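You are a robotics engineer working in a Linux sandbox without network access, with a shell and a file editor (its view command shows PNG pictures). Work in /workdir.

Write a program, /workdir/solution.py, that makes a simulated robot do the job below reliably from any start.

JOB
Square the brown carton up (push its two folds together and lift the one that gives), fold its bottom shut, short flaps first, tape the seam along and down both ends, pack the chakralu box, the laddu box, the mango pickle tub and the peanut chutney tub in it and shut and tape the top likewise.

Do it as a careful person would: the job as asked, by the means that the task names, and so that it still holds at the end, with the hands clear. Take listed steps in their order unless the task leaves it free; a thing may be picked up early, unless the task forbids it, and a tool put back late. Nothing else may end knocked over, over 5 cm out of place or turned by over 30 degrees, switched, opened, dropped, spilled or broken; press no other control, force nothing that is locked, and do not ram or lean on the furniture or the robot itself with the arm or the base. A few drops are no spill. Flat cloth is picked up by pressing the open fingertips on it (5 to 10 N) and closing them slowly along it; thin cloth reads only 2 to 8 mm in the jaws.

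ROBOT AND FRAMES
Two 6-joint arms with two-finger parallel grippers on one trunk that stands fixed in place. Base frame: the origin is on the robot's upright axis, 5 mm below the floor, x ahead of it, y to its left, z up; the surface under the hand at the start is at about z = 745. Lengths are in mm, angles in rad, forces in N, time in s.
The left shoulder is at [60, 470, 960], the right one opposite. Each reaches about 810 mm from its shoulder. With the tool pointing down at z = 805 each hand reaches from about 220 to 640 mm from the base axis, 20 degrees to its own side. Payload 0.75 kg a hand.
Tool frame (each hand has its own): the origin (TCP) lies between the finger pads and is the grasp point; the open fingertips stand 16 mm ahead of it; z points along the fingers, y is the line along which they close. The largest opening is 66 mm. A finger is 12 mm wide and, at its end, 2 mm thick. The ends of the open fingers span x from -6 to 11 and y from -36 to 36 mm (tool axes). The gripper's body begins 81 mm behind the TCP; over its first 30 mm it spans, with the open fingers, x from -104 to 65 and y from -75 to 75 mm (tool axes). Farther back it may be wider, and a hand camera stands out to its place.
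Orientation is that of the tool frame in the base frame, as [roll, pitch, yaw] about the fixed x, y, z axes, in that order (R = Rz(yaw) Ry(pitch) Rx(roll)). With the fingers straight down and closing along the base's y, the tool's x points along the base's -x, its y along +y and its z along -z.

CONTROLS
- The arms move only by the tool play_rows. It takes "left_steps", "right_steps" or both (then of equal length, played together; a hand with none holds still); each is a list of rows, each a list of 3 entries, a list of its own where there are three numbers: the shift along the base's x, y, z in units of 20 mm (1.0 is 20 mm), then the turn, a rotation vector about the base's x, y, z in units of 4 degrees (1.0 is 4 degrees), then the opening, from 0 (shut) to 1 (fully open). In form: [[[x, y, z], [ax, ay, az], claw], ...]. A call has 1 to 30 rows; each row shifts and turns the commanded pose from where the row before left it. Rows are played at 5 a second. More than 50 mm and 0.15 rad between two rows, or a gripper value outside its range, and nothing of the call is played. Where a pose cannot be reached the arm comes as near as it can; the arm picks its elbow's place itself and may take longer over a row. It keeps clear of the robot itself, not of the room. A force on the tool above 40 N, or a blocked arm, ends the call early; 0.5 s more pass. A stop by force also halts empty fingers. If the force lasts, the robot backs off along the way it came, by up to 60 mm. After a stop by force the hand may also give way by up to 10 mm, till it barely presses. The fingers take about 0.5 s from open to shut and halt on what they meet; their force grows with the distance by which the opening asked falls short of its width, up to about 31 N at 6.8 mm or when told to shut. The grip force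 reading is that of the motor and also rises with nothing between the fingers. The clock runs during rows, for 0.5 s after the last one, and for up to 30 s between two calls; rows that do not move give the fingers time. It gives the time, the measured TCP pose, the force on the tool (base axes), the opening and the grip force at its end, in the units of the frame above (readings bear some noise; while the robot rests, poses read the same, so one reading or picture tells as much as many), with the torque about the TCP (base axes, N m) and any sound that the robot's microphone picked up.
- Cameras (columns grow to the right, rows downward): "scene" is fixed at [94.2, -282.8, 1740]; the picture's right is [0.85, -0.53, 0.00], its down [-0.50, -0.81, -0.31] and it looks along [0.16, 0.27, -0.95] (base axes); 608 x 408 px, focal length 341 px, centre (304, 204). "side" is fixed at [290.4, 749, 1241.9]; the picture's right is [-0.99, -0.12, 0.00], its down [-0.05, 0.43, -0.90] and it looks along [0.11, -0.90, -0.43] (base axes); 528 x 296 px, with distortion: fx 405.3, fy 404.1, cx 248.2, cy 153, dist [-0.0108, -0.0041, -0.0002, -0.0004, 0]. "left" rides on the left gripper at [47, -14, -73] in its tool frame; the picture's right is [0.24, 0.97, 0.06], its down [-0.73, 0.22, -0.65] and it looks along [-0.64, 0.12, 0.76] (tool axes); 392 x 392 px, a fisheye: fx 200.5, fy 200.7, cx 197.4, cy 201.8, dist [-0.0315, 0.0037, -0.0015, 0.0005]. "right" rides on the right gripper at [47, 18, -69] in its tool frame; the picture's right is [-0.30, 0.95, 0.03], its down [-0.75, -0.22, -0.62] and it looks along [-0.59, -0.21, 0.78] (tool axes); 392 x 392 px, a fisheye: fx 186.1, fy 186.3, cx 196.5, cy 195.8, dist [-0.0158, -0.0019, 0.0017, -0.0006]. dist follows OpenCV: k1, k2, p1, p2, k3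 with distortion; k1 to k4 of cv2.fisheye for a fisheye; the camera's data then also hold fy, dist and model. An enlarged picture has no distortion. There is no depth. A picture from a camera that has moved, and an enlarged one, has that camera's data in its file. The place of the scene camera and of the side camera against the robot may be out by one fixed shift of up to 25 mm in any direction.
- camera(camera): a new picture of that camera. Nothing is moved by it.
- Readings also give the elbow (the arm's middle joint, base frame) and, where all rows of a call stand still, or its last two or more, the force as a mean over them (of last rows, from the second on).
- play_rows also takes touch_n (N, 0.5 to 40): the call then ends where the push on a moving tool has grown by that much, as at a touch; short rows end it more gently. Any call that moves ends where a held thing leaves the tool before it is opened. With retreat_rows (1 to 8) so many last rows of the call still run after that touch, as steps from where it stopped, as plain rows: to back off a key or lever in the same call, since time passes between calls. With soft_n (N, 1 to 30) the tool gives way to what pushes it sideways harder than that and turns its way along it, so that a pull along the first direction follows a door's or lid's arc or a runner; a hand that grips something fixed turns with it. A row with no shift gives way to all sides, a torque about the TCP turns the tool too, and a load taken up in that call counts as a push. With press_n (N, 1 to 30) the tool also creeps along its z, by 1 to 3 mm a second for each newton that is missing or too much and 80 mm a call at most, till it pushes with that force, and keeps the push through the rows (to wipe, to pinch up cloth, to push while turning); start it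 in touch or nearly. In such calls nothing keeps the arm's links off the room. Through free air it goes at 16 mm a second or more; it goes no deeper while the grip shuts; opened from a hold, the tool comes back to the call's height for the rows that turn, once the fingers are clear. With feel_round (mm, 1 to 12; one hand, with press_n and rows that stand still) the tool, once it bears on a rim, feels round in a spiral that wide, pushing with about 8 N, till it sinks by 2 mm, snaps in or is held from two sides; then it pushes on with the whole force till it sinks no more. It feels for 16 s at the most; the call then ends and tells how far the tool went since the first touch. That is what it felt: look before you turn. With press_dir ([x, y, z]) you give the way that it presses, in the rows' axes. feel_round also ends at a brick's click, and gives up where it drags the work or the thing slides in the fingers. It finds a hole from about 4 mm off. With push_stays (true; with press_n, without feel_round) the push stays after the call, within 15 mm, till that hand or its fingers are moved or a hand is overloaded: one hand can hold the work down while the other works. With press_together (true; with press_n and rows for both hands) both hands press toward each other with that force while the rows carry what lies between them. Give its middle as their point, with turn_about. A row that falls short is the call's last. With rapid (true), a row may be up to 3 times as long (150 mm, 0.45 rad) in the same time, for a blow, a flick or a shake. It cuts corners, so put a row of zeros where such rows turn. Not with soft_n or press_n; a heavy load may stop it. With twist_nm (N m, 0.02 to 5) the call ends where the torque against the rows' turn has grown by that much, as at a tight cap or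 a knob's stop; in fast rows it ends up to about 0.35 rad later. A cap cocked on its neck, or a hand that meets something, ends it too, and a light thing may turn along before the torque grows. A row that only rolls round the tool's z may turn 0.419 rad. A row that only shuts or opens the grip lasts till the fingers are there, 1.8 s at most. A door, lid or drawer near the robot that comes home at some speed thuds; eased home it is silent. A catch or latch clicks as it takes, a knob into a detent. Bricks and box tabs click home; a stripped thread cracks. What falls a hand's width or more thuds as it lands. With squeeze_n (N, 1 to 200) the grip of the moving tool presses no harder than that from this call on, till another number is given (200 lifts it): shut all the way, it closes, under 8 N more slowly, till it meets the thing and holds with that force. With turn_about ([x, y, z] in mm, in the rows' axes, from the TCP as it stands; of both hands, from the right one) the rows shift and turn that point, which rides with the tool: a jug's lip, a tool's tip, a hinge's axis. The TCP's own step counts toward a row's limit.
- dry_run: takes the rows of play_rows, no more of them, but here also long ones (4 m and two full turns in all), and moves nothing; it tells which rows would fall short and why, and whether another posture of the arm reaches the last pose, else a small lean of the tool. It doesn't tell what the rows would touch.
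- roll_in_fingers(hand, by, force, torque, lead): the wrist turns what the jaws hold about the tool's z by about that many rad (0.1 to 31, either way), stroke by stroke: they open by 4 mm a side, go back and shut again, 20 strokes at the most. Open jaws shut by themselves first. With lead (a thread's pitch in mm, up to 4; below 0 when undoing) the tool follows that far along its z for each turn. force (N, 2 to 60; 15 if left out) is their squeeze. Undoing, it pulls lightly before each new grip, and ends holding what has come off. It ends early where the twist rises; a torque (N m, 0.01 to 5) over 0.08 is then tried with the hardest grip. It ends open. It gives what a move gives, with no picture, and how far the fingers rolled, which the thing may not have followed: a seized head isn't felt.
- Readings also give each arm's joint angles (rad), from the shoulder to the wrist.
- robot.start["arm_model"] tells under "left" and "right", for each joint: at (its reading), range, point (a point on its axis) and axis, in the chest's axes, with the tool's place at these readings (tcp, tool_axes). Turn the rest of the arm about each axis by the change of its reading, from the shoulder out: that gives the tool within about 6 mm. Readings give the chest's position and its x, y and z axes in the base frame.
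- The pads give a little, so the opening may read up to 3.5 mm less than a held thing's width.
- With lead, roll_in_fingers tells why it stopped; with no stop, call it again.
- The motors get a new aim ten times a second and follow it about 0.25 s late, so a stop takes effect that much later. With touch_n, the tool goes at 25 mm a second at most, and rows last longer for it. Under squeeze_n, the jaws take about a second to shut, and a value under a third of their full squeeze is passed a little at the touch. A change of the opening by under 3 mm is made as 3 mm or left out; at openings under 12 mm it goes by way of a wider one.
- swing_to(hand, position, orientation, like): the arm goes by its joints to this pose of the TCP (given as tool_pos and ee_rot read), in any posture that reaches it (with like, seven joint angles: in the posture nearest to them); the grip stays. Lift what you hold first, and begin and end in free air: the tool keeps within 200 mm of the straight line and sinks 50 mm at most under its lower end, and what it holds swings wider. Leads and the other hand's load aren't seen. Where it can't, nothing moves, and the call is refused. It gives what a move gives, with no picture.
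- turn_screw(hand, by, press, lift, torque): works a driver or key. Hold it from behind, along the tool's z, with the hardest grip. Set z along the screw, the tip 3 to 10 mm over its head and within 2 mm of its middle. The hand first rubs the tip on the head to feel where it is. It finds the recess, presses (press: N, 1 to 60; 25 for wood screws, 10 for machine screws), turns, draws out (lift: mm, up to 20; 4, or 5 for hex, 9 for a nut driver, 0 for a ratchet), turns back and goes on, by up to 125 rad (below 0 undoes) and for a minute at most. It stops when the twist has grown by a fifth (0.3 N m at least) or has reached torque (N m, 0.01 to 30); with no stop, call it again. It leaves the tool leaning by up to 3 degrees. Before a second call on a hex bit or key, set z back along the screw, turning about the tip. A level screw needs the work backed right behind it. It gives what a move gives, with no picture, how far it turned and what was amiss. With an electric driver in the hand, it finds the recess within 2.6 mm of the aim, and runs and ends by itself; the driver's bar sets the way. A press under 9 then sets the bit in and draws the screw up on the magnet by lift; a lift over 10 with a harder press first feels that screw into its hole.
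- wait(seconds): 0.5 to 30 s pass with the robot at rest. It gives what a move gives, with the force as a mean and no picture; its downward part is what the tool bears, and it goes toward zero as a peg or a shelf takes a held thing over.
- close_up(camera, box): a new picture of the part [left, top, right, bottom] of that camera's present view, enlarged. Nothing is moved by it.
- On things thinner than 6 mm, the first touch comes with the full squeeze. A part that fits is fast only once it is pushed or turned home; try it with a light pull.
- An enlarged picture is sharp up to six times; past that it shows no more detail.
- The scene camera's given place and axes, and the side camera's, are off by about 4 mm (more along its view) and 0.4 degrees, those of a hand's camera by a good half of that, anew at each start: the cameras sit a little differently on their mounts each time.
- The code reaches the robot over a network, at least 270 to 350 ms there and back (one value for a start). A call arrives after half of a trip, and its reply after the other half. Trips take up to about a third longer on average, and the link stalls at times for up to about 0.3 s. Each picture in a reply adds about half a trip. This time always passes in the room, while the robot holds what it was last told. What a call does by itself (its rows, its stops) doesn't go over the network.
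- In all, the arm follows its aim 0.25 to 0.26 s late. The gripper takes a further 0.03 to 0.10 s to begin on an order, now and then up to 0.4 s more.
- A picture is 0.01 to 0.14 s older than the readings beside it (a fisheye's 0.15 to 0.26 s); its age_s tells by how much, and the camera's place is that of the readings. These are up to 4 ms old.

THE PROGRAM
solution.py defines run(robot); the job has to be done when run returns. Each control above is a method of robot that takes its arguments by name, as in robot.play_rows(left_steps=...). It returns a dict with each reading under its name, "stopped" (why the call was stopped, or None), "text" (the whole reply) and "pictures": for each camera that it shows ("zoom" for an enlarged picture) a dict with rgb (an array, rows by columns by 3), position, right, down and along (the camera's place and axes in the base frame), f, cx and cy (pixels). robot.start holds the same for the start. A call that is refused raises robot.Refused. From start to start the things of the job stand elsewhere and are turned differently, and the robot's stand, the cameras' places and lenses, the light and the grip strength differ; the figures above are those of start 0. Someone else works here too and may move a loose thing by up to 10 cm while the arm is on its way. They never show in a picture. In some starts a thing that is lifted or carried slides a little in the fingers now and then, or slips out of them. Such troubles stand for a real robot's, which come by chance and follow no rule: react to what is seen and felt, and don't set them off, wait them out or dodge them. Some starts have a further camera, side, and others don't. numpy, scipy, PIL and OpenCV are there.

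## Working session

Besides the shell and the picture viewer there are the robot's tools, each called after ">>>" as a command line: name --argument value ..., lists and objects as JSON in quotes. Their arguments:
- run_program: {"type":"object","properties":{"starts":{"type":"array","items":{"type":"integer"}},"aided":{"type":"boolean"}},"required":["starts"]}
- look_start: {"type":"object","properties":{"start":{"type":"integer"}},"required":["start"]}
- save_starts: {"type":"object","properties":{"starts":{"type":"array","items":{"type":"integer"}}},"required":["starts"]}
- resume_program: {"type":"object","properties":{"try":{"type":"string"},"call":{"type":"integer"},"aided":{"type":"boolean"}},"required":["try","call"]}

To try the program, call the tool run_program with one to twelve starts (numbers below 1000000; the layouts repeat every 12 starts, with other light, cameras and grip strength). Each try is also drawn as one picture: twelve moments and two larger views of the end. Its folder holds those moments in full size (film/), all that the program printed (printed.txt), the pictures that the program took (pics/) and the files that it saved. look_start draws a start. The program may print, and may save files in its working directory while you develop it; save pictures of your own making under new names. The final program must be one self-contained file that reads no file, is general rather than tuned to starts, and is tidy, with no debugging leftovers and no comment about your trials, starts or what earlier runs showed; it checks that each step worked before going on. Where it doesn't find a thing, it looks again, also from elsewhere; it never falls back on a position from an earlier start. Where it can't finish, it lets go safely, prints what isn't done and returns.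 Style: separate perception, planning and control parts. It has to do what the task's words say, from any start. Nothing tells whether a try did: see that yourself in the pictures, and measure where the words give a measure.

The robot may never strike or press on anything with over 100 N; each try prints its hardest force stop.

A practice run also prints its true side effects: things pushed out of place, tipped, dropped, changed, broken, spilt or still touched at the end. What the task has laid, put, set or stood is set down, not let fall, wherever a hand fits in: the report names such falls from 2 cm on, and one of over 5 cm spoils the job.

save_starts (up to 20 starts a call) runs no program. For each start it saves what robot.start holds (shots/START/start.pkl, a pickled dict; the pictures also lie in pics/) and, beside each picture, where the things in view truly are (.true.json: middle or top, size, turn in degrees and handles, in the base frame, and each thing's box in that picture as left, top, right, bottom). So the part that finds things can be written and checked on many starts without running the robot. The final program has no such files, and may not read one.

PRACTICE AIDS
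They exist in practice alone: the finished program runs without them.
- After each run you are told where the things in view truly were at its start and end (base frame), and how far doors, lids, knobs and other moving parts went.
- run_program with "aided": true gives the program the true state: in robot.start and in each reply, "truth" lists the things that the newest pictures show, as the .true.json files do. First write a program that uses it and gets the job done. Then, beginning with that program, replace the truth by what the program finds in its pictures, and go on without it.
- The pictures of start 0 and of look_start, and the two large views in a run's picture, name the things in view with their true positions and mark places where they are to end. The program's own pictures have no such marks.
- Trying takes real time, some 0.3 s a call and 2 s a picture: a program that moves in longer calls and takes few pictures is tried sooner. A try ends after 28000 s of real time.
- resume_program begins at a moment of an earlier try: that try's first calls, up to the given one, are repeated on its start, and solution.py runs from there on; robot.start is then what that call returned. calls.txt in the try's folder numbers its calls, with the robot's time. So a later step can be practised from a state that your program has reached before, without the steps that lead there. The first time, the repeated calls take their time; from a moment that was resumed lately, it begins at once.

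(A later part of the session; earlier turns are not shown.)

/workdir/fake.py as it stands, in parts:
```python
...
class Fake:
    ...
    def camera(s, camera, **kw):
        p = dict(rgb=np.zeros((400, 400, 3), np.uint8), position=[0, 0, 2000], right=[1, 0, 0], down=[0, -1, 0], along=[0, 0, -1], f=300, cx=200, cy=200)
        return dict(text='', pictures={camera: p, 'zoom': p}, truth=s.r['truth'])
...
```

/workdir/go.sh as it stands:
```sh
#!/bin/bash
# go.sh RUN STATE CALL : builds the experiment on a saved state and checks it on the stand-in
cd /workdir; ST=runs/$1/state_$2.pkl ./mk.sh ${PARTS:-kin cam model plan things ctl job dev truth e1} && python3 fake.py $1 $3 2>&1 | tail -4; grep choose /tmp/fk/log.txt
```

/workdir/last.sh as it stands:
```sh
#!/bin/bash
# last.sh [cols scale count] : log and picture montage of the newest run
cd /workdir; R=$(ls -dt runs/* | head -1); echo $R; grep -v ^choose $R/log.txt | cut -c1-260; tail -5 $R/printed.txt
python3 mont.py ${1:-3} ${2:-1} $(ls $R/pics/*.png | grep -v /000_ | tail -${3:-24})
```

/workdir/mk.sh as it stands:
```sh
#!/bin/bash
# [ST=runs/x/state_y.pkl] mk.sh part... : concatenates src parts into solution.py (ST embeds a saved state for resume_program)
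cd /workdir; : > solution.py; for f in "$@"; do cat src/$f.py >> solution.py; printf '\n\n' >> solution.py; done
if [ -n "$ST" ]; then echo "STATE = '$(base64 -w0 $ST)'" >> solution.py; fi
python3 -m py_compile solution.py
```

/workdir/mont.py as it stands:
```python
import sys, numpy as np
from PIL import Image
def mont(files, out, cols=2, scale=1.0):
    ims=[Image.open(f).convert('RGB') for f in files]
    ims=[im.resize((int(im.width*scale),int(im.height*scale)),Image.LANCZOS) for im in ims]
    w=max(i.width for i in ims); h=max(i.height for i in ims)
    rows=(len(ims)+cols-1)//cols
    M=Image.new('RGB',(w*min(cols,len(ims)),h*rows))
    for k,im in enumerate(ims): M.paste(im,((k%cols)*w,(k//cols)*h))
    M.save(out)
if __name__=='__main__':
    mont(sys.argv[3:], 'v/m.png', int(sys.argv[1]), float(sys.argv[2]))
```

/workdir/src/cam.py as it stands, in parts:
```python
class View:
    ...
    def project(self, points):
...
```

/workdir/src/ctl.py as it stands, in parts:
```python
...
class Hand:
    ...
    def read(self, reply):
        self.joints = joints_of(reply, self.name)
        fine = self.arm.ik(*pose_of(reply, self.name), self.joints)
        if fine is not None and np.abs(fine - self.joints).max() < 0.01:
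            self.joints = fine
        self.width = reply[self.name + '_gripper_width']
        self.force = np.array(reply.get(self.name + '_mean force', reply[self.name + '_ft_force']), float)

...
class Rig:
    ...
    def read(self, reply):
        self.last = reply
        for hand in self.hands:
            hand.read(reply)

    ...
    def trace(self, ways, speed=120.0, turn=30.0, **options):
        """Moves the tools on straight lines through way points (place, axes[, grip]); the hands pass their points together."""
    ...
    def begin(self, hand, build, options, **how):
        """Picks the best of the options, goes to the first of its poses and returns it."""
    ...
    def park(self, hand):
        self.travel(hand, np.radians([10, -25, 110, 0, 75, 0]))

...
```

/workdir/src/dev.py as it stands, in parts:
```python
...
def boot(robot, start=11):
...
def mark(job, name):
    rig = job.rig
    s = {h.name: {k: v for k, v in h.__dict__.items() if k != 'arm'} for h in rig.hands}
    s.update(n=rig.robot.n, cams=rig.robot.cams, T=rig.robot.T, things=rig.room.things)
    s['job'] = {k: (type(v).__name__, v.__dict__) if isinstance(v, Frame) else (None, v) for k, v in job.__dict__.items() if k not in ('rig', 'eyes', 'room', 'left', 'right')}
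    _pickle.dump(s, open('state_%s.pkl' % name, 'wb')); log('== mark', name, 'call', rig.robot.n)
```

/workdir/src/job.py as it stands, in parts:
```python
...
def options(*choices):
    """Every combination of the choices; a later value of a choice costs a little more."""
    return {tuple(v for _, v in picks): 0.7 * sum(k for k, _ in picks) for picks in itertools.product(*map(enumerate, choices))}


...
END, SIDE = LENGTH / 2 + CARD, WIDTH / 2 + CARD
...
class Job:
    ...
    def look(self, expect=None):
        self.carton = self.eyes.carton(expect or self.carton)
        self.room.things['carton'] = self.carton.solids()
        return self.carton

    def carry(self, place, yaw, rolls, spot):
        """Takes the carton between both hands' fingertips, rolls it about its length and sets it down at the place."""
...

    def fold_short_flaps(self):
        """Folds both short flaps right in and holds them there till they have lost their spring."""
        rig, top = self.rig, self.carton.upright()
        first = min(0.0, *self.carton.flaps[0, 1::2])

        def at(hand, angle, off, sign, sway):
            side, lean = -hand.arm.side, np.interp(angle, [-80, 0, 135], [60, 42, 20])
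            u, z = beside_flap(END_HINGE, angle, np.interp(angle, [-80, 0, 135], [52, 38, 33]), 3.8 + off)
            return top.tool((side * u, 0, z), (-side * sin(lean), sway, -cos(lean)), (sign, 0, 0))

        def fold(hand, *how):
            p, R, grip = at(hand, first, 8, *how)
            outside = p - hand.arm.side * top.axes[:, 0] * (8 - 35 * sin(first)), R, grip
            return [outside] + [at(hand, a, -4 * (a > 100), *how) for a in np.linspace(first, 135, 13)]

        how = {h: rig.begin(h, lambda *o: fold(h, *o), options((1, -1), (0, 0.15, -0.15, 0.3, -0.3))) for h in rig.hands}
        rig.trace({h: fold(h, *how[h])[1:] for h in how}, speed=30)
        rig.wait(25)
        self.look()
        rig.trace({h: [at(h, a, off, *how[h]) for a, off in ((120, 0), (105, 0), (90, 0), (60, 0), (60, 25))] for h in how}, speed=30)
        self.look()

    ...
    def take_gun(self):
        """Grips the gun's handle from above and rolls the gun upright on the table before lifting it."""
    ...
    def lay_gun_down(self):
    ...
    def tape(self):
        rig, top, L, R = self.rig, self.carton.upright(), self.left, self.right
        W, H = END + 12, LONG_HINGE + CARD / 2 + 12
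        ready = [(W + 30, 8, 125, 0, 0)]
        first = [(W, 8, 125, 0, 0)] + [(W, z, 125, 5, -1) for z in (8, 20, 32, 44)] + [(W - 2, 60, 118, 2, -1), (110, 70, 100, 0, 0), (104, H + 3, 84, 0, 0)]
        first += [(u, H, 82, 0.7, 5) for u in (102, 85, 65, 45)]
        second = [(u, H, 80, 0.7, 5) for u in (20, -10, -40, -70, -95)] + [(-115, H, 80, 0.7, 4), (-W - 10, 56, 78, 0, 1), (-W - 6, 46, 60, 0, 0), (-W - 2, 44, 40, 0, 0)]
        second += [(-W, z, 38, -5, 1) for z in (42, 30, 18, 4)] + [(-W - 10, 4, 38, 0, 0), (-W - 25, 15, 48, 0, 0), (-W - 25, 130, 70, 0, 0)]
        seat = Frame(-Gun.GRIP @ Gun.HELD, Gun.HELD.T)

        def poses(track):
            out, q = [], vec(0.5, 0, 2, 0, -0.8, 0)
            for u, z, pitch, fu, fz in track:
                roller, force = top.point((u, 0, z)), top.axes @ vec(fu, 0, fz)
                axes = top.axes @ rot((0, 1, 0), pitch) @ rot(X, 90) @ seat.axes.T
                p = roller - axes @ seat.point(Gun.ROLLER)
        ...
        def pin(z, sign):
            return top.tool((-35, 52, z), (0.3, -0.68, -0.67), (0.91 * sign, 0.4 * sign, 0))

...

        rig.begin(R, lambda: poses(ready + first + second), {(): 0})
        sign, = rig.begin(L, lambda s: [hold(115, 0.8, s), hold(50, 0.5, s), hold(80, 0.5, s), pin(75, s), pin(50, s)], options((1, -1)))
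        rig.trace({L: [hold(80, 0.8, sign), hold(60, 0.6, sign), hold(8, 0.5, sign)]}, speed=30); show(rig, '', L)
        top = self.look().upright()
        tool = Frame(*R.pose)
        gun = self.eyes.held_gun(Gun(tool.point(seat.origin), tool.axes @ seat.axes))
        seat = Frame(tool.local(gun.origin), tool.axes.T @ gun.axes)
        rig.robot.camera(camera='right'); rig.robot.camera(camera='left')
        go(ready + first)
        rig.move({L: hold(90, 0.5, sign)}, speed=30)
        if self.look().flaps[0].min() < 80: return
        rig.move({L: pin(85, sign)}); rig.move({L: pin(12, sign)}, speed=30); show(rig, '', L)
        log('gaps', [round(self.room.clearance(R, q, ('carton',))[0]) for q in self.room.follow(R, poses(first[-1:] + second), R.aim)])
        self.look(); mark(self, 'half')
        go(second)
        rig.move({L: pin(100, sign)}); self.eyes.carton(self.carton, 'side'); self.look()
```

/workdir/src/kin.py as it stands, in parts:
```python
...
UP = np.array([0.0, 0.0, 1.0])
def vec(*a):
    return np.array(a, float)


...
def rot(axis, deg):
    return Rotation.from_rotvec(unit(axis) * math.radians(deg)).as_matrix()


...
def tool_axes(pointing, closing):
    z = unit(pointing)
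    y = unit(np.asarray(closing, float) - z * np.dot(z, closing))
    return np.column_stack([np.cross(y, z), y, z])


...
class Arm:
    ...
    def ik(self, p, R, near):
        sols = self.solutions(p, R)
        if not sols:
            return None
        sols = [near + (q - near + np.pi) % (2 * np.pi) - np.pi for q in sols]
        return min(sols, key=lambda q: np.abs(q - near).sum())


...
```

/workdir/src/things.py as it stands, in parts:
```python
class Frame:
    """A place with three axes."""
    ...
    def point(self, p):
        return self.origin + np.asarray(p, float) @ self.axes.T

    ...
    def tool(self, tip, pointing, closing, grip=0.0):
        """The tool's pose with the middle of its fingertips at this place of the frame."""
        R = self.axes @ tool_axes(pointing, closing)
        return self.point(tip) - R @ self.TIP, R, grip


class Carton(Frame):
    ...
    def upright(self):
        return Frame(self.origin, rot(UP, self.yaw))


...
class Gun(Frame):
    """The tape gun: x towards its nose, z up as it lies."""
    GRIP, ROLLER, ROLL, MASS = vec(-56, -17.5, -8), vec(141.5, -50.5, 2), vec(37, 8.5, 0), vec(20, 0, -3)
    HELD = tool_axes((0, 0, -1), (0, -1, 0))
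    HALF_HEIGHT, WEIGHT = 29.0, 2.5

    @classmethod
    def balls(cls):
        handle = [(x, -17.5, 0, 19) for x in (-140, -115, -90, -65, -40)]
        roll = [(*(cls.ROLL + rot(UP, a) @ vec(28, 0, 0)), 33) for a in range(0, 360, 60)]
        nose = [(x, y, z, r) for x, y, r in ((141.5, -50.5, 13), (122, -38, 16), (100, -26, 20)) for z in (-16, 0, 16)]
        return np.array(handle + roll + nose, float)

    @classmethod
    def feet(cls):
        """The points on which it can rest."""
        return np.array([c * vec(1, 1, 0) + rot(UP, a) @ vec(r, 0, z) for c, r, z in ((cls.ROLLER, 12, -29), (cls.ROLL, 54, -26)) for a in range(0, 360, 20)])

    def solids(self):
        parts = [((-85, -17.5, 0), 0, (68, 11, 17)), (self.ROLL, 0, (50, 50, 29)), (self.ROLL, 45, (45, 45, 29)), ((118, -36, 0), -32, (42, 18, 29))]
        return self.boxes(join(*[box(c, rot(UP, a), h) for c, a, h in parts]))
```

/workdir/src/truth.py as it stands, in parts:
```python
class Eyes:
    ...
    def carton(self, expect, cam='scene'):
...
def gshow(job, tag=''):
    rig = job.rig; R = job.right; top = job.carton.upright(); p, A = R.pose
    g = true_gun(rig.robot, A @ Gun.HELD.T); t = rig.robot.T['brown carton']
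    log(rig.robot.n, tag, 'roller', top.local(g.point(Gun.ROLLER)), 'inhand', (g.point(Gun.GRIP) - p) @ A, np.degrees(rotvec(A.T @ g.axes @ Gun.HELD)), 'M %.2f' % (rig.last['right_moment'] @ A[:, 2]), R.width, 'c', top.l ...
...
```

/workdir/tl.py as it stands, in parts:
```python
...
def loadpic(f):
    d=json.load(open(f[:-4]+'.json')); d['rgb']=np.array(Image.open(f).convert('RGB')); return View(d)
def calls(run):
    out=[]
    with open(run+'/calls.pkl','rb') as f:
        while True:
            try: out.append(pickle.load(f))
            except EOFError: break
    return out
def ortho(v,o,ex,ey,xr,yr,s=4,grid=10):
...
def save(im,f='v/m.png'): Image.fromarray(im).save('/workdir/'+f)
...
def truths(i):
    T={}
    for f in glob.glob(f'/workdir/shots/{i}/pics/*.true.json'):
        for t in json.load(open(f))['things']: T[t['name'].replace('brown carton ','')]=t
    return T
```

View /workdir/runs/060_start11/film.png

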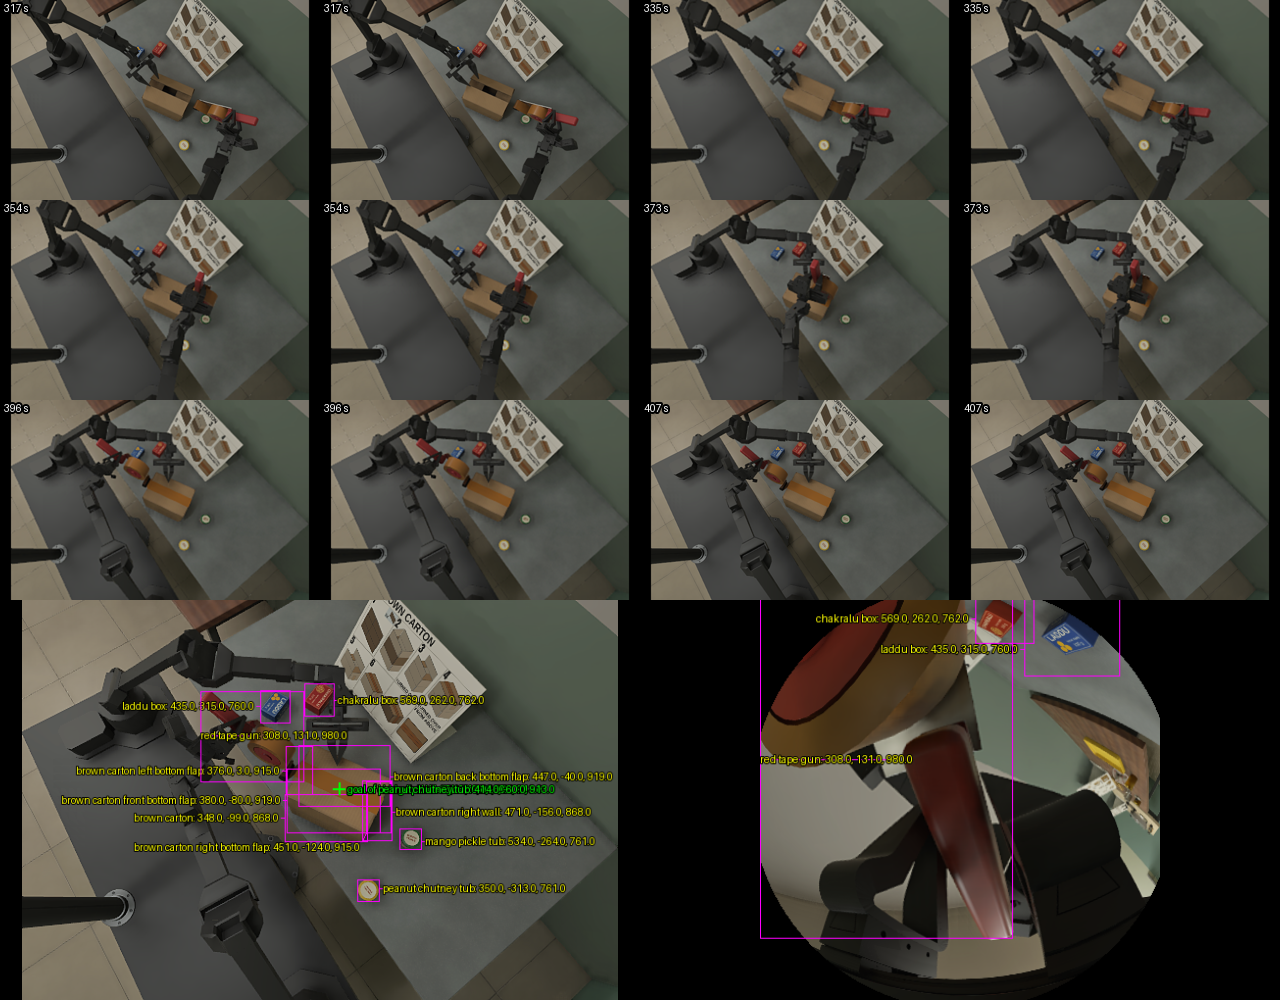

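```bash
cd /workdir; python3 - <<'EOF'
from tl import *
best=[]
for f in glob.glob('runs/0[0-5]*/pics/*_zoom.png')+glob.glob('runs/0[0-5]*/pics/*_right.png'):
    s=int(f.split('start')[1].split('/')[0]); T=truths(s%12); g=T['red tape gun']; A=rot(UP,g['yaw']); c=np.array(g['centre'],float)
    d=json.load(open(f[:-4]+'.json')); v=View(d); p=c+A@vec(135,-35,0); dd=v.origin-p
    if (p-v.origin)@v.axes[:,2]<0: continue
    uv=v.project(p)
    if 40<uv[0]<2*v.c[0]-40 and 40<uv[1]<2*v.c[1]-40: best.append((v.f[0]/np.linalg.norm(dd),round(float(np.degrees(np.arccos(dd[2]/np.linalg.norm(dd))))),f,c,A))
best.sort(key=lambda b:-b[0]); print([(round(b[0],1),b[1],b[2]) for b in best[:12]])
ims=[ortho(loadpic(b[2]),b[3]+27*UP,b[4][:,0],b[4][:,1],(-30,190),(-90,90),3) for b in [b for b in best if b[1]<35][:3]]
save(np.hstack(ims))
EOF
```

```text
Traceback (most recent call last):
  File "<stdin>", line 4, in <module>
KeyError: 'red tape gun'
```

View /workdir/v/m.png

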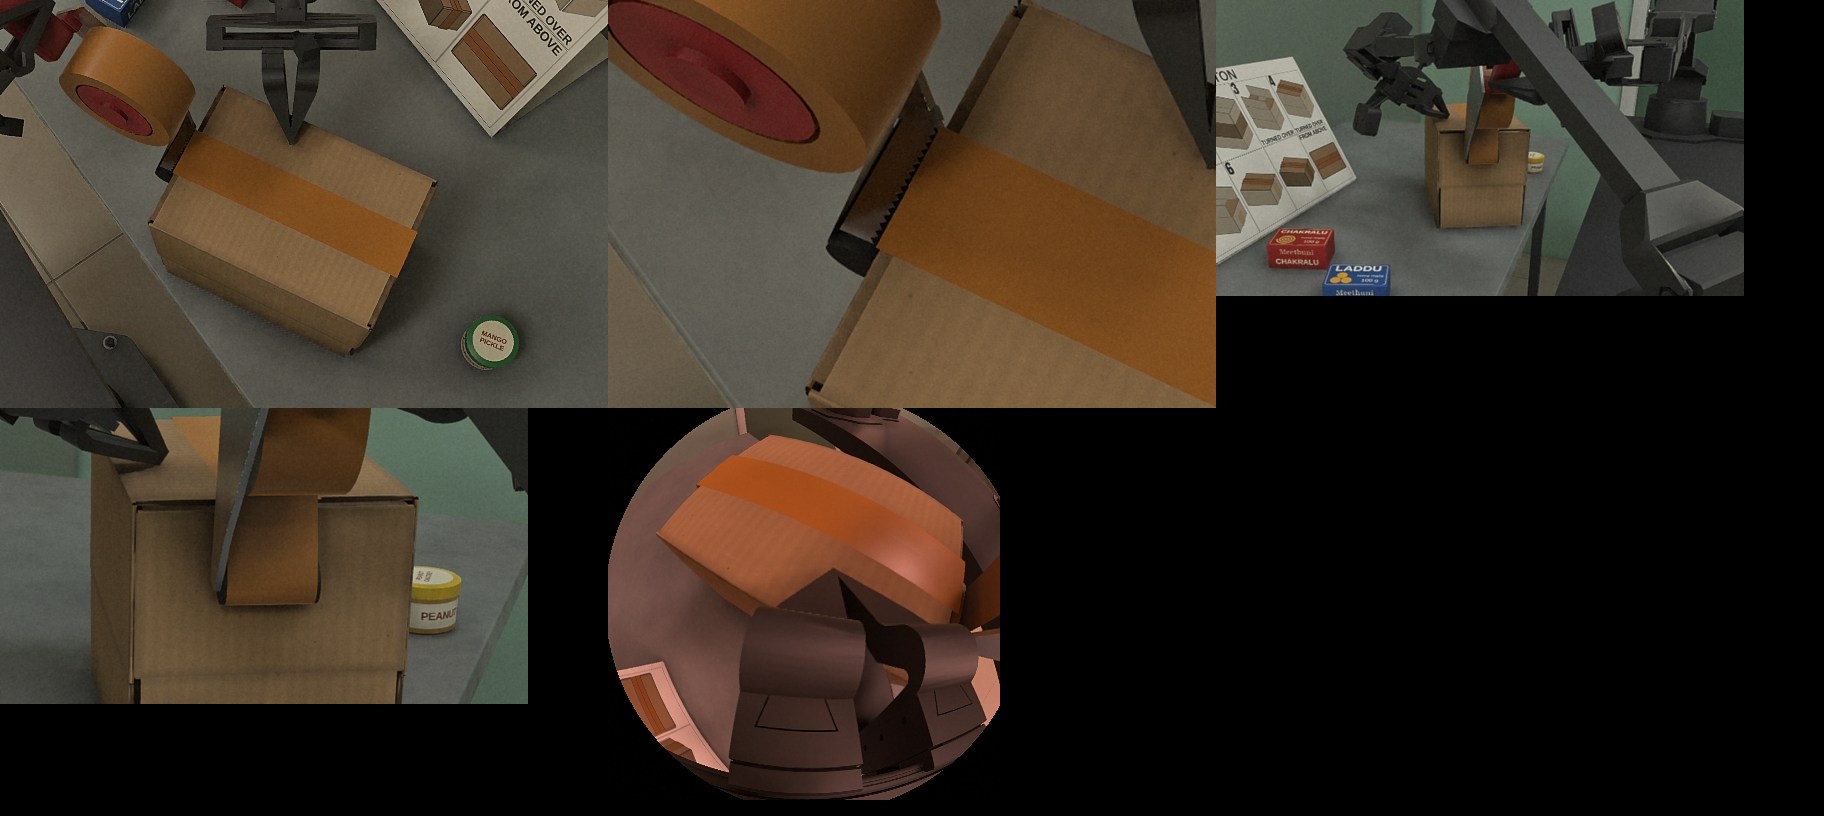

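```bash
cd /workdir; python3 - <<'EOF'
from tl import *
best=[]
A=rot(UP,-3); c=vec(482,-432,771)
for f in glob.glob('runs/0[0-5]*start11/pics/*_zoom.png')+glob.glob('runs/0[0-5]*start11/pics/*_right.png'):
    d=json.load(open(f[:-4]+'.json')); v=View(d); p=c+A@vec(135,-35,0); dd=v.origin-p
    if (p-v.origin)@v.axes[:,2]<0: continue
    uv=v.project(p)
    if 40<uv[0]<2*v.c[0]-40 and 40<uv[1]<2*v.c[1]-40: best.append((v.f[0]/np.linalg.norm(dd),round(float(np.degrees(np.arccos(dd[2]/np.linalg.norm(dd))))),f,c,A))
best.sort(key=lambda b:-b[0]); print([(round(float(b[0]),1),b[1],b[2][5:]) for b in best[:10]])
ims=[ortho(loadpic(b[2]),b[3]+27*UP,b[4][:,0],b[4][:,1],(-30,190),(-90,90),3) for b in [b for b in best if b[1]<35][:2]]
save(np.hstack(ims))
EOF
```

```text
[(1.8, 75, '004_start11/pics/020_zoom.png'), (1.2, 41, '003_start11/pics/026_zoom.png'), (1.1, 34, '003_start11/pics/011_zoom.png'), (1.1, 29, '003_start11/pics/022_zoom.png'), (1.0, 41, '003_start11/pics/024_right.png'), (1.0, 55, '003_start11/pics/018_zoom.png'), (0.9, 34, '003_start11/pics/010_right.png'), (0.9, 29, '003_start11/pics/021_right.png'), (0.9, 42, '003_start11/pics/008_zoom.png'), (0.8, 55, '003_start11/pics/017_right.png')]
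```

```bash
cd /workdir; python3 - <<'EOF'
from tl import *
a=np.array(Image.open('v/m.png'))[:,:660]; b=np.array(Image.open('runs/004_start11/pics/020_zoom.png').convert('RGB')); b=cv2.resize(b,None,fx=540/b.shape[0],fy=540/b.shape[0])
save(np.hstack([a,b]))
EOF
```

```text
(no output)
```

View /workdir/v/m.png

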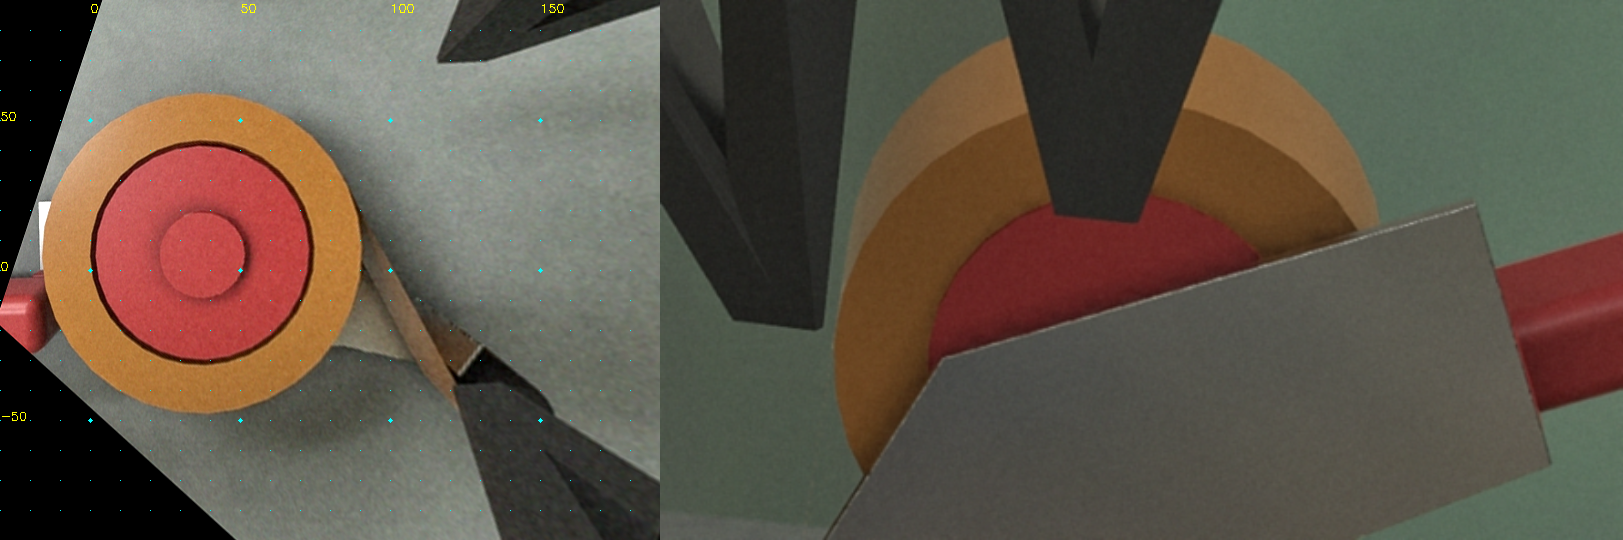

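```bash
cd /workdir; python3 tr.py runs/060_start11 | awk '$1<106 || $1>134' | sed 's/\[[^]]*\] az[^r]*roller/ /' | cut -c1-120; python3 - <<'EOF'
from tl import *
for n,name,kw,r in calls('runs/060_start11')[:5]:
    g=[t for t in r.get('truth',[]) if 'gun' in t['name']]
    print(n,name,{k:len(v) if hasattr(v,'__len__') else v for k,v in kw.items()}, r.get('right_tool_pos'), r.get('right_gripper_width'), [(t['centre'],t['yaw'],t['tilt']) for t in g])
for n,name,kw,r in calls('runs/058_start11')[5:9]:
    g=[t for t in r.get('truth',[]) if 'gun' in t['name']]
    print(n,name, r.get('right_tool_pos'), r.get('right_gripper_width'), [(t['centre'],t['yaw'],t['tilt']) for t in g])
EOF
```

```text
0   [154.8  20.1   9.5] axis yaw -4.5 tilt -5.0 pitch 130.3 
102   [155.8  28.    7.2] axis yaw -4.5 tilt -7.1 pitch 125.0 
103   [155.8  28.    7.2] axis yaw -4.5 tilt -7.1 pitch 125.0 
104   [152.2  29.3   7.5] axis yaw -3.7 tilt -7.1 pitch 125.0 
135   [-131.7    4.3   47.2] axis yaw -0.0 tilt -0.1 pitch 41.0 
136   [-126.6    5.4   36. ] axis yaw -1.0 tilt -0.1 pitch 40.3 
137   [-125.5    6.    24.4] axis yaw -1.2 tilt -0.1 pitch 40.1 
138   [-127.6    5.3   10.5] axis yaw -1.2 tilt -0.1 pitch 40.8 
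139   [-127.7    5.2   -3.6] axis yaw -1.1 tilt -0.1 pitch 40.7 
140   [-154.9    4.8   -5.5] axis yaw 0.4 tilt -0.0 pitch 44.0 
141   [-155.1    1.4  -23.2] axis yaw -0.7 tilt 1.0 pitch 45.5 
0 start {} [580.9, -314.9, 1005.2] 21.8 [([564.0, -297.0, 953.0], 111.0, 95)]
101 wait {'seconds': 1} [580.9, -314.9, 1005.2] 21.8 [([564.0, -297.0, 953.0], 111.0, 95)]
102 play_rows {'right_steps': 2} [576.5, -303.1, 1016.7] 21.8 [([564.0, -289.0, 962.0], 107.0, 97)]
103 play_rows {'left_steps': 2} [576.6, -303.3, 1016.5] 21.8 [([564.0, -289.0, 962.0], 107.0, 97)]
104 play_rows {'left_steps': 19} [576.6, -303.2, 1016.5] 21.8 [([564.0, -289.0, 962.0], 107.0, 97)]
97 play_rows [580.8, -313.9, 1005.2] 21.8 [([561.0, -300.0, 954.0], 119.0, 91)]
98 play_rows [581.0, -314.6, 1004.9] 21.8 [([561.0, -301.0, 954.0], 119.0, 91)]
99 play_rows [581.1, -314.7, 1004.9] 21.8 [([561.0, -301.0, 954.0], 119.0, 91)]
100 close_up None None [([561.0, -301.0, 954.0], 119.0, 91)]
```

```bash
cd /workdir; cat > /tmp/st.py <<'EOF'
import sys; sys.path.insert(0,'/workdir')
from tl import *
for f in ('model','plan','things'): exec(open(f'/workdir/src/{f}.py').read())
R,L=Arm('right'),Arm('left')
def sin(d): return math.sin(math.radians(d))
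def cos(d): return math.cos(math.radians(d))
def gunq(top,u,z,p,piv):
    axes=top.axes@rot((0,1,0),p)@rot((1,0,0),90); A=axes@Gun.HELD@rot((0,1,0),-piv)
    return R.ik(top.point((u,0,z))+axes@(Gun.GRIP-Gun.ROLLER),A,vec(.8,0,2,0.5,-.8,-.5))
f=lambda q,i:'  --' if q is None else '%4d'%np.degrees(q[i])
for z0 in (868,792):
  for x,y,az in ((412,-58,-59),(410,-70,-60),(410,-50,-55),(410,-50,-50),(410,-35,-50),(410,-35,-45),(430,-40,-50)):
    top=Frame((x,y,z0),rot(UP,az)); s=''
    for piv in (-10,0,8):
        s+=' | end el'+f(gunq(top,-135,4,28,piv),2)+' q5 max'+'%4d'%max(np.degrees(gunq(top,u,z,p,piv)[4]) for u,z,p in [(156,8,125),(126,50,120),(110,70,100),(104,50,82),(50,50,82),(0,50,80),(-60,50,80)])+' el max%4d'%max(np.degrees(gunq(top,u,z,p,piv)[2]) for u,z,p in [(156,8,125),(126,50,120),(110,70,100)])
    pin=top.tool((-50,52,12),(0.3,-0.68,-0.67),(-0.91,-0.4,0))
    print(z0,x,y,az,s,'| pin el',f(L.ik(pin[0],pin[1],np.radians([35,56,38,48,87,88])),2))
EOF
python3 /tmp/st.py
```

```text
868 412 -58 -59  | end el  31 q5 max -10 el max 116 | end el  51 q5 max -26 el max 120 | end el  61 q5 max -39 el max 121 | pin el   50
868 410 -70 -60  | end el  37 q5 max -10 el max 118 | end el  55 q5 max -26 el max 122 | end el  64 q5 max -40 el max 124 | pin el   44
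868 410 -50 -55  | end el  44 q5 max -12 el max 110 | end el  59 q5 max -26 el max 115 | end el  67 q5 max -39 el max 117 | pin el   61
868 410 -50 -50  | end el  60 q5 max -10 el max 105 | end el  71 q5 max -27 el max 110 | end el  77 q5 max -39 el max 112 | pin el   69
868 410 -35 -50  | end el  53 q5 max -10 el max 103 | end el  65 q5 max -26 el max 108 | end el  72 q5 max -38 el max 110 | pin el   72
868 410 -35 -45  | end el  67 q5 max  36 el max  98 | end el  76 q5 max -26 el max 104 | end el  82 q5 max -38 el max 106 | pin el   79
868 430 -40 -50  | end el  55 q5 max  -9 el max  99 | end el  67 q5 max -25 el max 104 | end el  73 q5 max -37 el max 107 | pin el   65
792 412 -58 -59  | end el  33 q5 max -24 el max 121 | end el  51 q5 max -41 el max 123 | end el  60 q5 max -54 el max 124 | pin el   52
792 410 -70 -60  | end el  38 q5 max -25 el max 123 | end el  54 q5 max -42 el max 126 | end el  63 q5 max -55 el max 127 | pin el   46
792 410 -50 -55  | end el  45 q5 max -25 el max 117 | end el  59 q5 max -40 el max 120 | end el  66 q5 max -53 el max 121 | pin el   63
792 410 -50 -50  | end el  61 q5 max -24 el max 112 | end el  71 q5 max -40 el max 116 | end el  76 q5 max -52 el max 117 | pin el   70
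792 410 -35 -50  | end el  54 q5 max -24 el max 111 | end el  65 q5 max -39 el max 114 | end el  71 q5 max -51 el max 115 | pin el   74
792 410 -35 -45  | end el  68 q5 max -23 el max 106 | end el  76 q5 max -39 el max 110 | end el  81 q5 max -51 el max 111 | pin el   80
792 430 -40 -50  | end el  56 q5 max -23 el max 107 | end el  66 q5 max -38 el max 111 | end el  72 q5 max -50 el max 112 | pin el   66
```

```bash
cd /workdir
python3 - <<'EOF'
s=open('/workdir/src/job.py').read()
s=s.replace('''    def fold_short_flaps(self):''','''    def slide(self, place, yaw):
        """Pushes the standing carton over the table between both hands' fingertips."""
        rig, start = self.rig, self.carton.upright()
        frames = [Frame(start.origin + t * (vec(*place, start.origin[2]) - start.origin), rot(UP, start.yaw + t * (yaw - start.yaw))) for t in (0, 0.5, 1)]

        def touch(hand, frame, gap, sign, lean):
            side = -hand.arm.side
            return frame.tool((side * (END + 6 * cos(lean) + gap), 0, -5), (-side * sin(lean), 0, -cos(lean)), (0, sign, 0), 1.0)

        def way(hand, *how):
            return [touch(hand, start, 22, *how)] + [touch(hand, f, -7, *how) for f in frames] + [touch(hand, frames[-1], 22, *how)]

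        how = {h: rig.begin(h, lambda *o: way(h, *o), options((1, -1), (50, 40, 60))) for h in rig.hands}
        rig.trace({h: way(h, *how[h])[1:] for h in how}, speed=30, turn=8)
        self.look(Carton(frames[-1].origin, frames[-1].axes, self.carton.skew, self.carton.flaps))

    def fold_short_flaps(self):''')
s=s.replace("[(-W, z, 38, -5, 1) for z in (42, 30, 18, 4)] + [(-W - 10, 4, 38, 0, 0), (-W - 25, 15, 48, 0, 0), (-W - 25, 130, 70, 0, 0)]","[(-W, z, 28, -5, 1) for z in (44, 30, 18, 4)] + [(-W - 5, 6, 30, 0, 0), (-W - 20, 30, 45, 0, 0), (-W - 20, 140, 70, 0, 0)]").replace("(-W - 6, 46, 60, 0, 0), (-W - 2, 44, 40, 0, 0)]","(-W - 8, 48, 55, 0, 0), (-W - 2, 44, 30, 0, 0)]")
s=s.replace("top.tool((-35, 52, z)","top.tool((-45, 52, z)")
s=s.replace("        rig.robot.camera(camera='right'); rig.robot.camera(camera='left')\n","")
open('/workdir/src/job.py','w').write(s)
s=open('/workdir/src/things.py').read()
s=s.replace("HELD = tool_axes((0, 0, -1), (0, -1, 0))","HELD = tool_axes((-0.14, 0, -1), (0, -1, 0))")
open('/workdir/src/things.py','w').write(s)
EOF
cat > src/e1.py <<'EOF'
def run(robot):
    robot, rig, job = boot(robot)
    job.slide(vec(410, -50), -50); mark(job, 'slid')
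    rig.park(job.left)
    job.take_gun(); gshow(job, 'up'); mark(job, 'armed')
    job.tape(); mark(job, 'taped')
EOF
./go.sh 053_start11 tent 85
```

```text
1.7 s
fake ok
choose left (1, 60) gap 11 ease 0.35 [ 53.  18. 129. -10. -28.   6.] [ 62.  18. 130.  21. -29. -13.]
choose right (-1, 40) gap 24 ease 0.24 [  20.   43.   68.   40.   81. -112.] [  22.   53.   48.   38.   93. -111.]
choose right (-1, -14, 30, 0, 0) gap 13 ease 0.21 [   3.   21.  109.    3.   57. -162.] [  33.   41.  104.  -69.  108. -142.]
choose right () gap 18 ease 0.35 [ 13.  25. 109. -28. -54.  55.] [ 77.  18.  81.  66. -38. -86.]
choose left (1,) gap 14 ease 0.33 [ 50.  11. 112. -71. -19.  61.] [  35.   42.   64. -130.  -73.   84.]
```

>>> resume_program --try "053_start11" --call 85 --aided true

```text
start 11: the program ran to its end; ended at 437 s after 65 calls; force stops 0; side effects: parcel gun is still touched; picture: runs/062_start11/film.png
truly, at the start (base frame, mm): brown carton middle [446.0, 51.0, 744.0], turned -79.0 degrees; chakralu box middle [569.0, 262.0, 762.0], turned -157.0 degrees; brown carton inside top [402.0, 43.0, 820.0], turned -79.0 degrees; laddu box middle [435.0, 315.0, 760.0], turned -155.0 degrees; mango pickle tub middle [531.0, -264.0, 761.0], turned -56.0 degrees; peanut chutney tub middle [350.0, -313.0, 761.0], turned -83.0 degrees; brown carton back bottom flap middle [386.0, -113.0, 753.0], turned to 0.0 degrees (shut 90.0, open 0.0); brown carton back wall middle [474.0, -96.0, 753.0], turned to 178.0 degrees (shut 90.0, open 0.0); brown carton left bottom flap middle [356.0, 70.0, 750.0], turned to 0.0 degrees (shut 90.0, open 0.0); brown carton front bottom flap middle [359.0, 35.0, 744.0], turned to 0.0 degrees (shut 90.0, open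 0.0); brown carton left wall middle [440.0, 85.0, 750.0], turned to 2.0 degrees (shut 90.0, open 0.0); brown carton back top flap middle [561.0, -80.0, 753.0], turned to 0.0 degrees (shut 90.0, open 0.0); brown carton left top flap middle [523.0, 101.0, 750.0], turned to 0.0 degrees (shut 90.0, open 0.0); brown carton front top flap middle [533.0, 67.0, 744.0], turned to 0.0 degrees (shut 90.0, open 0.0); red tape gun middle [482.0, -432.0, 771.0], turned -3.0 degrees
truly, at the end (base frame, mm): brown carton middle [345.0, -110.0, 868.0], turned -50.0 degrees; chakralu box middle [569.0, 262.0, 762.0], turned -157.0 degrees; brown carton inside top [404.0, -61.0, 913.0], turned -50.0 degrees; laddu box middle [435.0, 315.0, 760.0], turned -155.0 degrees; mango pickle tub middle [534.0, -264.0, 761.0], turned -56.0 degrees; peanut chutney tub middle [350.0, -313.0, 761.0], turned -83.0 degrees; brown carton back bottom flap middle [434.0, -36.0, 919.0], turned to 90.3 degrees (shut 90.0, open 0.0); red tape gun middle [313.0, 56.0, 1160.0], turned -46.0 degrees; brown carton left bottom flap middle [357.0, -4.0, 915.0], turned to 90.0 degrees (shut 90.0, open 0.0); brown carton back wall middle [463.0, -11.0, 868.0], turned to 90.1 degrees (shut 90.0, open 0.0); brown carton front bottom flap middle [375.0, -85.0, 919.0], turned to 90.2 degrees (shut 90.0, open 0.0); brown carton left wall middle [333.0, 26.0, 868.0], turned to 89.9 degrees (shut 90.0, open 0.0); brown carton right bottom flap middle [451.0, -117.0, 915.0], turned to 90.0 degrees (shut 90.0, open 0.0); brown carton right wall middle [476.0, -146.0, 868.0], turned to 89.9 degrees (shut 90.0, open 0.0); brown carton back top flap middle [463.0, -12.0, 779.0], turned to 0.9 degrees (shut 90.0, open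 0.0); brown carton left top flap middle [333.0, 26.0, 783.0], turned to 0.0 degrees (shut 90.0, open 0.0)
truly, parts that move: brown carton back bottom flap turns from 90 (shut) to 0 (open) degrees: 0 at the start, 0 to 90.3 on the way, 90.3 at the end; brown carton back wall turns from 90 (shut) to 0 (open) degrees: 178 at the start, 90 to 178 on the way, 90.1 at the end; brown carton left bottom flap turns from 90 (shut) to 0 (open) degrees: 0 at the start, 0 to 90 on the way, 90 at the end; brown carton front bottom flap turns from 90 (shut) to 0 (open) degrees: 0 at the start, 0 to 90.3 on the way, 90.2 at the end; brown carton left wall turns from 90 (shut) to 0 (open) degrees: 2 at the start, 2 to 90 on the way, 89.9 at the end; brown carton back top flap turns from 90 (shut) to 0 (open) degrees: 0 at the start, 0 to 1.9 on the way, 0.9 at the end; brown carton left top flap turns from 90 (shut) to 0 (open) degrees: 0 at the start, 0 to 0 on the way, 0 at the end; brown carton front top flap turns from 90 (shut) to 0 (open) degrees: 0 at the start, 0 to 1.2 on the way, 1.1 at the end
```

```bash
cd /workdir; ./last.sh 2 1 2 | sed 's/  */ /g'
```

```text
runs/062_start11
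#92 carton [404.7 -60.5 868.1] az -50.3 up [-0.0, -0.0, 1.0] skew 90 [[52, 87, 52, 87], [1, 0, 1, 0]] n 11
== mark slid call 92
 gun [482.0, -432.0, 771.0] -3.0 0
#100 shut r [ 425.4 -446.8 765.3] err [ 0.2 -0.3 2.3] [ 0.2 -0.2 0.4] F [1.2 0.7 5.4] w 21.8
101 up roller [399.8 -56.3 1.6] inhand [-0.2 -2.5 0.3] [-0.1 -3.1 -0.9] M -0.31 21.8 c [ 0. -77.5] 0.3 
== mark armed call 101
#110 l [354.6 -0.7 932.7] err [ 2.4 -10.5 47.4] [-5.4 -2.3 -0.3] F [-2.5 1.4 27.4] w 32.9
#111 carton [404.3 -60.7 868.1] az -50.2 up [0.0, 0.0, 1.0] skew 90 [[90, 90, 90, 90], [1, 0, 1, 0]] n 10
113 [156. 8. 125.] roller [159.1 -4. 9.4] inhand [ 3.8 -1.1 -0.9] [-1.4 -3.3 0.4] M -0.12 21.8 c [ -0. -77.1] 0.2 
114 [126. 8. 125.] roller [128.7 -2.4 10.9] inhand [ 3.1 -0.7 -0.1] [-1.2 -3.5 0.7] M -0.15 21.8 c [ -0. -77.1] 0.2 
115 [126. 8. 125.] roller [126.9 0.2 12.4] inhand [ 3.8 -0.7 -0.6] [-1.2 -4. -3.3] M -0.84 21.8 c [ -0. -77.1] 0.2 rip
116 [126. 20. 125.] roller [126.7 -2.1 20.9] inhand [ 3.9 -0.3 -0.7] [-2.1 -3.7 -3.7] M -0.81 22.2 c [ -0. -77.1] 0.2 
117 [126. 32. 125.] roller [125.7 1.4 32.9] inhand [ 4. -1.4 -0.1] [-1.1 -4.3 -3.6] M -0.75 22.2 c [ -0. -77.1] 0.2 
118 [126. 44. 125.] roller [125.7 1.4 44.9] inhand [ 4.4 -1.3 -0.4] [-1.2 -4.1 -3.8] M -0.67 22.2 c [ -0. -77.1] 0.2 
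119 [124. 60. 118.] roller [117.2 0.2 69.3] inhand [ 4.8 -0.8 -0.2] [-1.7 -3.6 -0.8] M 0.02 21.8 c [ -0. -77.1] 0.2 
120 [110 70 100] roller [115.8 -1.2 70.9] inhand [5. 0.2 1.2] [-1.6 -3.4 -0.7] M -0.04 21.8 c [ -0. -77.1] 0.2 
121 [104. 67. 84.] roller [105.7 1.2 71.5] inhand [4.5 0.5 1.4] [-1.2 -3.7 0.1] M 0.10 21.8 c [ -0. -77.1] 0.2 
122 [102. 64. 82.] roller [103.9 -2.2 64.3] inhand [4.3 1. 1.3] [-0.9 -3.3 -0.1] M -0.08 21.8 c [ -0. -77.1] 0.2 rip
123 [85. 64. 82.] roller [91.5 -2.5 64.9] inhand [3.6 1.3 1. ] [-3.4 -3.8 -0.2] M -0.29 21.8 c [ -0. -77.1] 0.2 
124 [65. 64. 82.] roller [70.4 -2.7 64. ] inhand [4.7 0.5 1.3] [-1. -3.5 -0.5] M -0.18 21.8 c [ -0. -77.1] 0.2 rip, rip
125 [45. 64. 82.] roller [48.7 -1.6 64.2] inhand [4.5 1.2 1. ] [-1.9 -3.6 0. ] M -0.14 21.8 c [ -0. -77.1] 0.2 rip
#127 carton [404.3 -60.4 868.1] az -50.2 up [0.0, -0.0, 1.0] skew 90 [[90, 90, 90, 90], [1, 0, 1, 0]] n 10
#129 l [426.8 7.6 936.9] err [ 6.8 -8.7 44.2] [-4.2 -2.1 1.5] F [ 8.1 -6.1 27.7] w 0.0
gaps [54, 54, 54, 50, 41, 35, 29, 24, 22, 21, 21, 22, 21, 21, 22, 24, 26, 29, 33, 37, 37, 37, 38, 39, 40, 34, 37, 37, 23, 31, 39, 45, 45, 44, 43, 41, 41, 42, 44, 46, 49, 50, 50, 49]
#130 carton [404.3 -60.4 868.1] az -50.2 up [0.0, -0.0, 1.0] skew 90 [[90, 90, 90, 90], [1, 0, 1, 0]] n 10
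== mark half call 130
131 [20. 64. 80.] roller [24.7 -1.8 64.1] inhand [4.3 1. 1.6] [-1.2 -3.5 -0.7] M -0.18 21.8 c [ 0.2 -77.3] 0.2 rip
132 [-10. 64. 80.] roller [-5.8 -2.5 64.1] inhand [4.4 1.4 1.3] [-1.3 -3.6 -0.6] M -0.18 21.8 c [ 0.2 -77.3] 0.2 rip
133 [-40. 64. 80.] roller [-37.6 1.3 64.2] inhand [4.3 1.4 2.2] [ 0.4 -3.9 -0.7] M -0.17 21.8 c [ 0.2 -77.3] 0.2 rip
134 [-70. 64. 80.] roller [-65.6 1.1 64.1] inhand [4.5 1.2 2.1] [ 1.4 -3.6 -0.9] M -0.27 21.8 c [ 0.2 -77.3] 0.2 rip, rip
135 [-95. 64. 80.] roller [-93. 1.9 64.2] inhand [4.3 1.3 2.2] [ 0.5 -3.9 -0.4] M -0.22 21.8 c [ 0.2 -77.3] 0.2 rip
136 [-115. 64. 80.] roller [-125.9 -5.7 51.3] inhand [3.9 1.5 1.7] [-0.1 -3.8 -0.1] M 0.30 21.8 c [ 0.2 -77.3] 0.2 rip
137 [-136. 56. 78.] roller [-136.5 -2.6 55.9] inhand [5. 2. 1.5] [-0.7 -3.4 -0.1] M 0.14 21.8 c [ 0.2 -77.3] 0.2 
138 [-134. 48. 55.] roller [-136.8 -0.5 51.9] inhand [4.2 2.2 2. ] [-0.8 -3.4 0.1] M 0.35 21.8 c [ 0.2 -77.3] 0.2 
139 [-128. 44. 30.] roller [-129.7 0.5 48. ] inhand [3. 2.4 1.8] [-0.4 -3.6 0.1] M 0.33 21.8 c [ 0.2 -77.3] 0.2 
140 [-126. 44. 28.] roller [-127.3 -2.3 32.7] inhand [3.6 2.8 1.4] [ 1. -3. 3.7] M 0.92 22.2 c [ 0.2 -77.3] 0.2 rip
141 [-126. 30. 28.] roller [-126.8 -4.6 19.7] inhand [3.8 3.2 1.5] [ 1.2 -1.9 4.1] M 0.79 22.6 c [ 0.2 -77.3] 0.2 
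142 [-126. 18. 28.] roller [-126.8 -4.6 8.7] inhand [3.3 3.4 1.3] [ 1.1 -2. 4. ] M 0.80 22.6 c [ 0.2 -77.3] 0.2 rip
143 [-126. 4. 28.] roller [-126.8 -4.6 -6.3] inhand [3.3 3.3 1.1] [ 1.1 -2. 4.2] M 0.76 22.6 c [ 0.2 -77.3] 0.2 
144 [-131. 6. 30.] roller [-142. -3. -3.4] inhand [3.9 2.8 1.6] [ 2.2 -1.9 4. ] M 0.31 22.6 c [ 0.2 -77.3] 0.2 
145 [-146. 30. 45.] roller [-158.9 -3.7 24. ] inhand [4.2 3.4 1.7] [ 1.5 -2.3 4.1] M 0.20 22.6 c [ 0.2 -77.3] 0.2 
#147 play_rows heard: snap
147 [-146. 140. 70.] roller [-154.7 4. 141.7] inhand [4.8 2. 2.2] [ 1.5 -4.4 3.2] M 0.09 22.2 c [ 0.2 -77.3] 0.2 snap
#149 carton [404.3 -60.4 868.1] az -50.2 up [0.0, -0.0, 1.0] skew 90 [[90, 90, 90, 90], [1, 0, 1, 0]] n 10
#150 carton [404.3 -60.4 868.1] az -50.2 up [0.0, -0.0, 1.0] skew 90 [[90, 90, 90, 90], [1, 0, 1, 0]] n 10
== mark taped call 150
```

View /workdir/v/m.png

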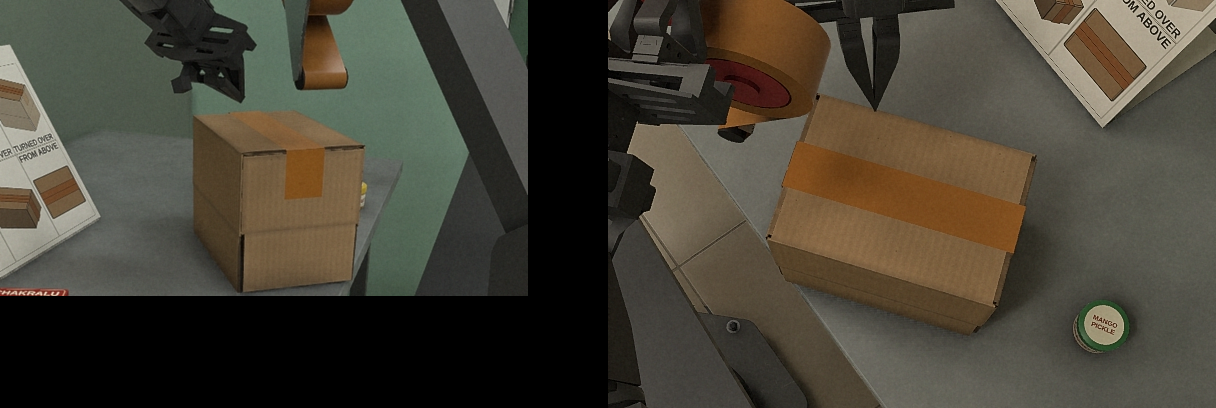

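```bash
cd /workdir
cat > src/e1.py <<'EOF'
def run(robot):
    robot, rig, job = boot(robot)
    rig.park(job.left)
    job.lay_gun_down(); mark(job, 'down')
    top = job.carton.upright()
    rig.begin(job.right, lambda s: [top.tool((170, 0, 10), (-0.6, 0.2, -0.7), (0, s, 0), 1.0)], options((-1, 1)))
    robot.camera(camera='right')
    job.slide(vec(420, -45), -66); mark(job, 'back')
    job.carry(vec(420, -35), -66, (180, -180), (0, 0)); mark(job, 'over')
EOF
./go.sh 062_start11 taped 150
```

```text
1.2 s
fake ok
choose right (-1,) gap 49 ease 0.35 [  16.   42.   68.   43.   79. -121.] [  16.   42.   68.   43.   79. -121.]
choose left (1, 60) gap 8 ease 0.35 [ 63.  18. 129.  24. -29. -15.] [ 43.  19. 128. -40. -31.  24.]
choose right (-1, 40) gap 24 ease 0.34 [  21.   50.   54.   37.   91. -113.] [  20.   38.   76.   42.   74. -109.]
choose left (160, 0.3, 0.0) gap 15 ease 0.11 [ 39.  28. 130. 141.  57.  35.] [  37.   43.  127.  144.   67. -153.]
choose right (-20, 0.3, 0.0) gap -11 ease 0.08 [13. 55. 68. 69. 95. 75.] [  14.   65.   63.   69.   93. -110.]
```

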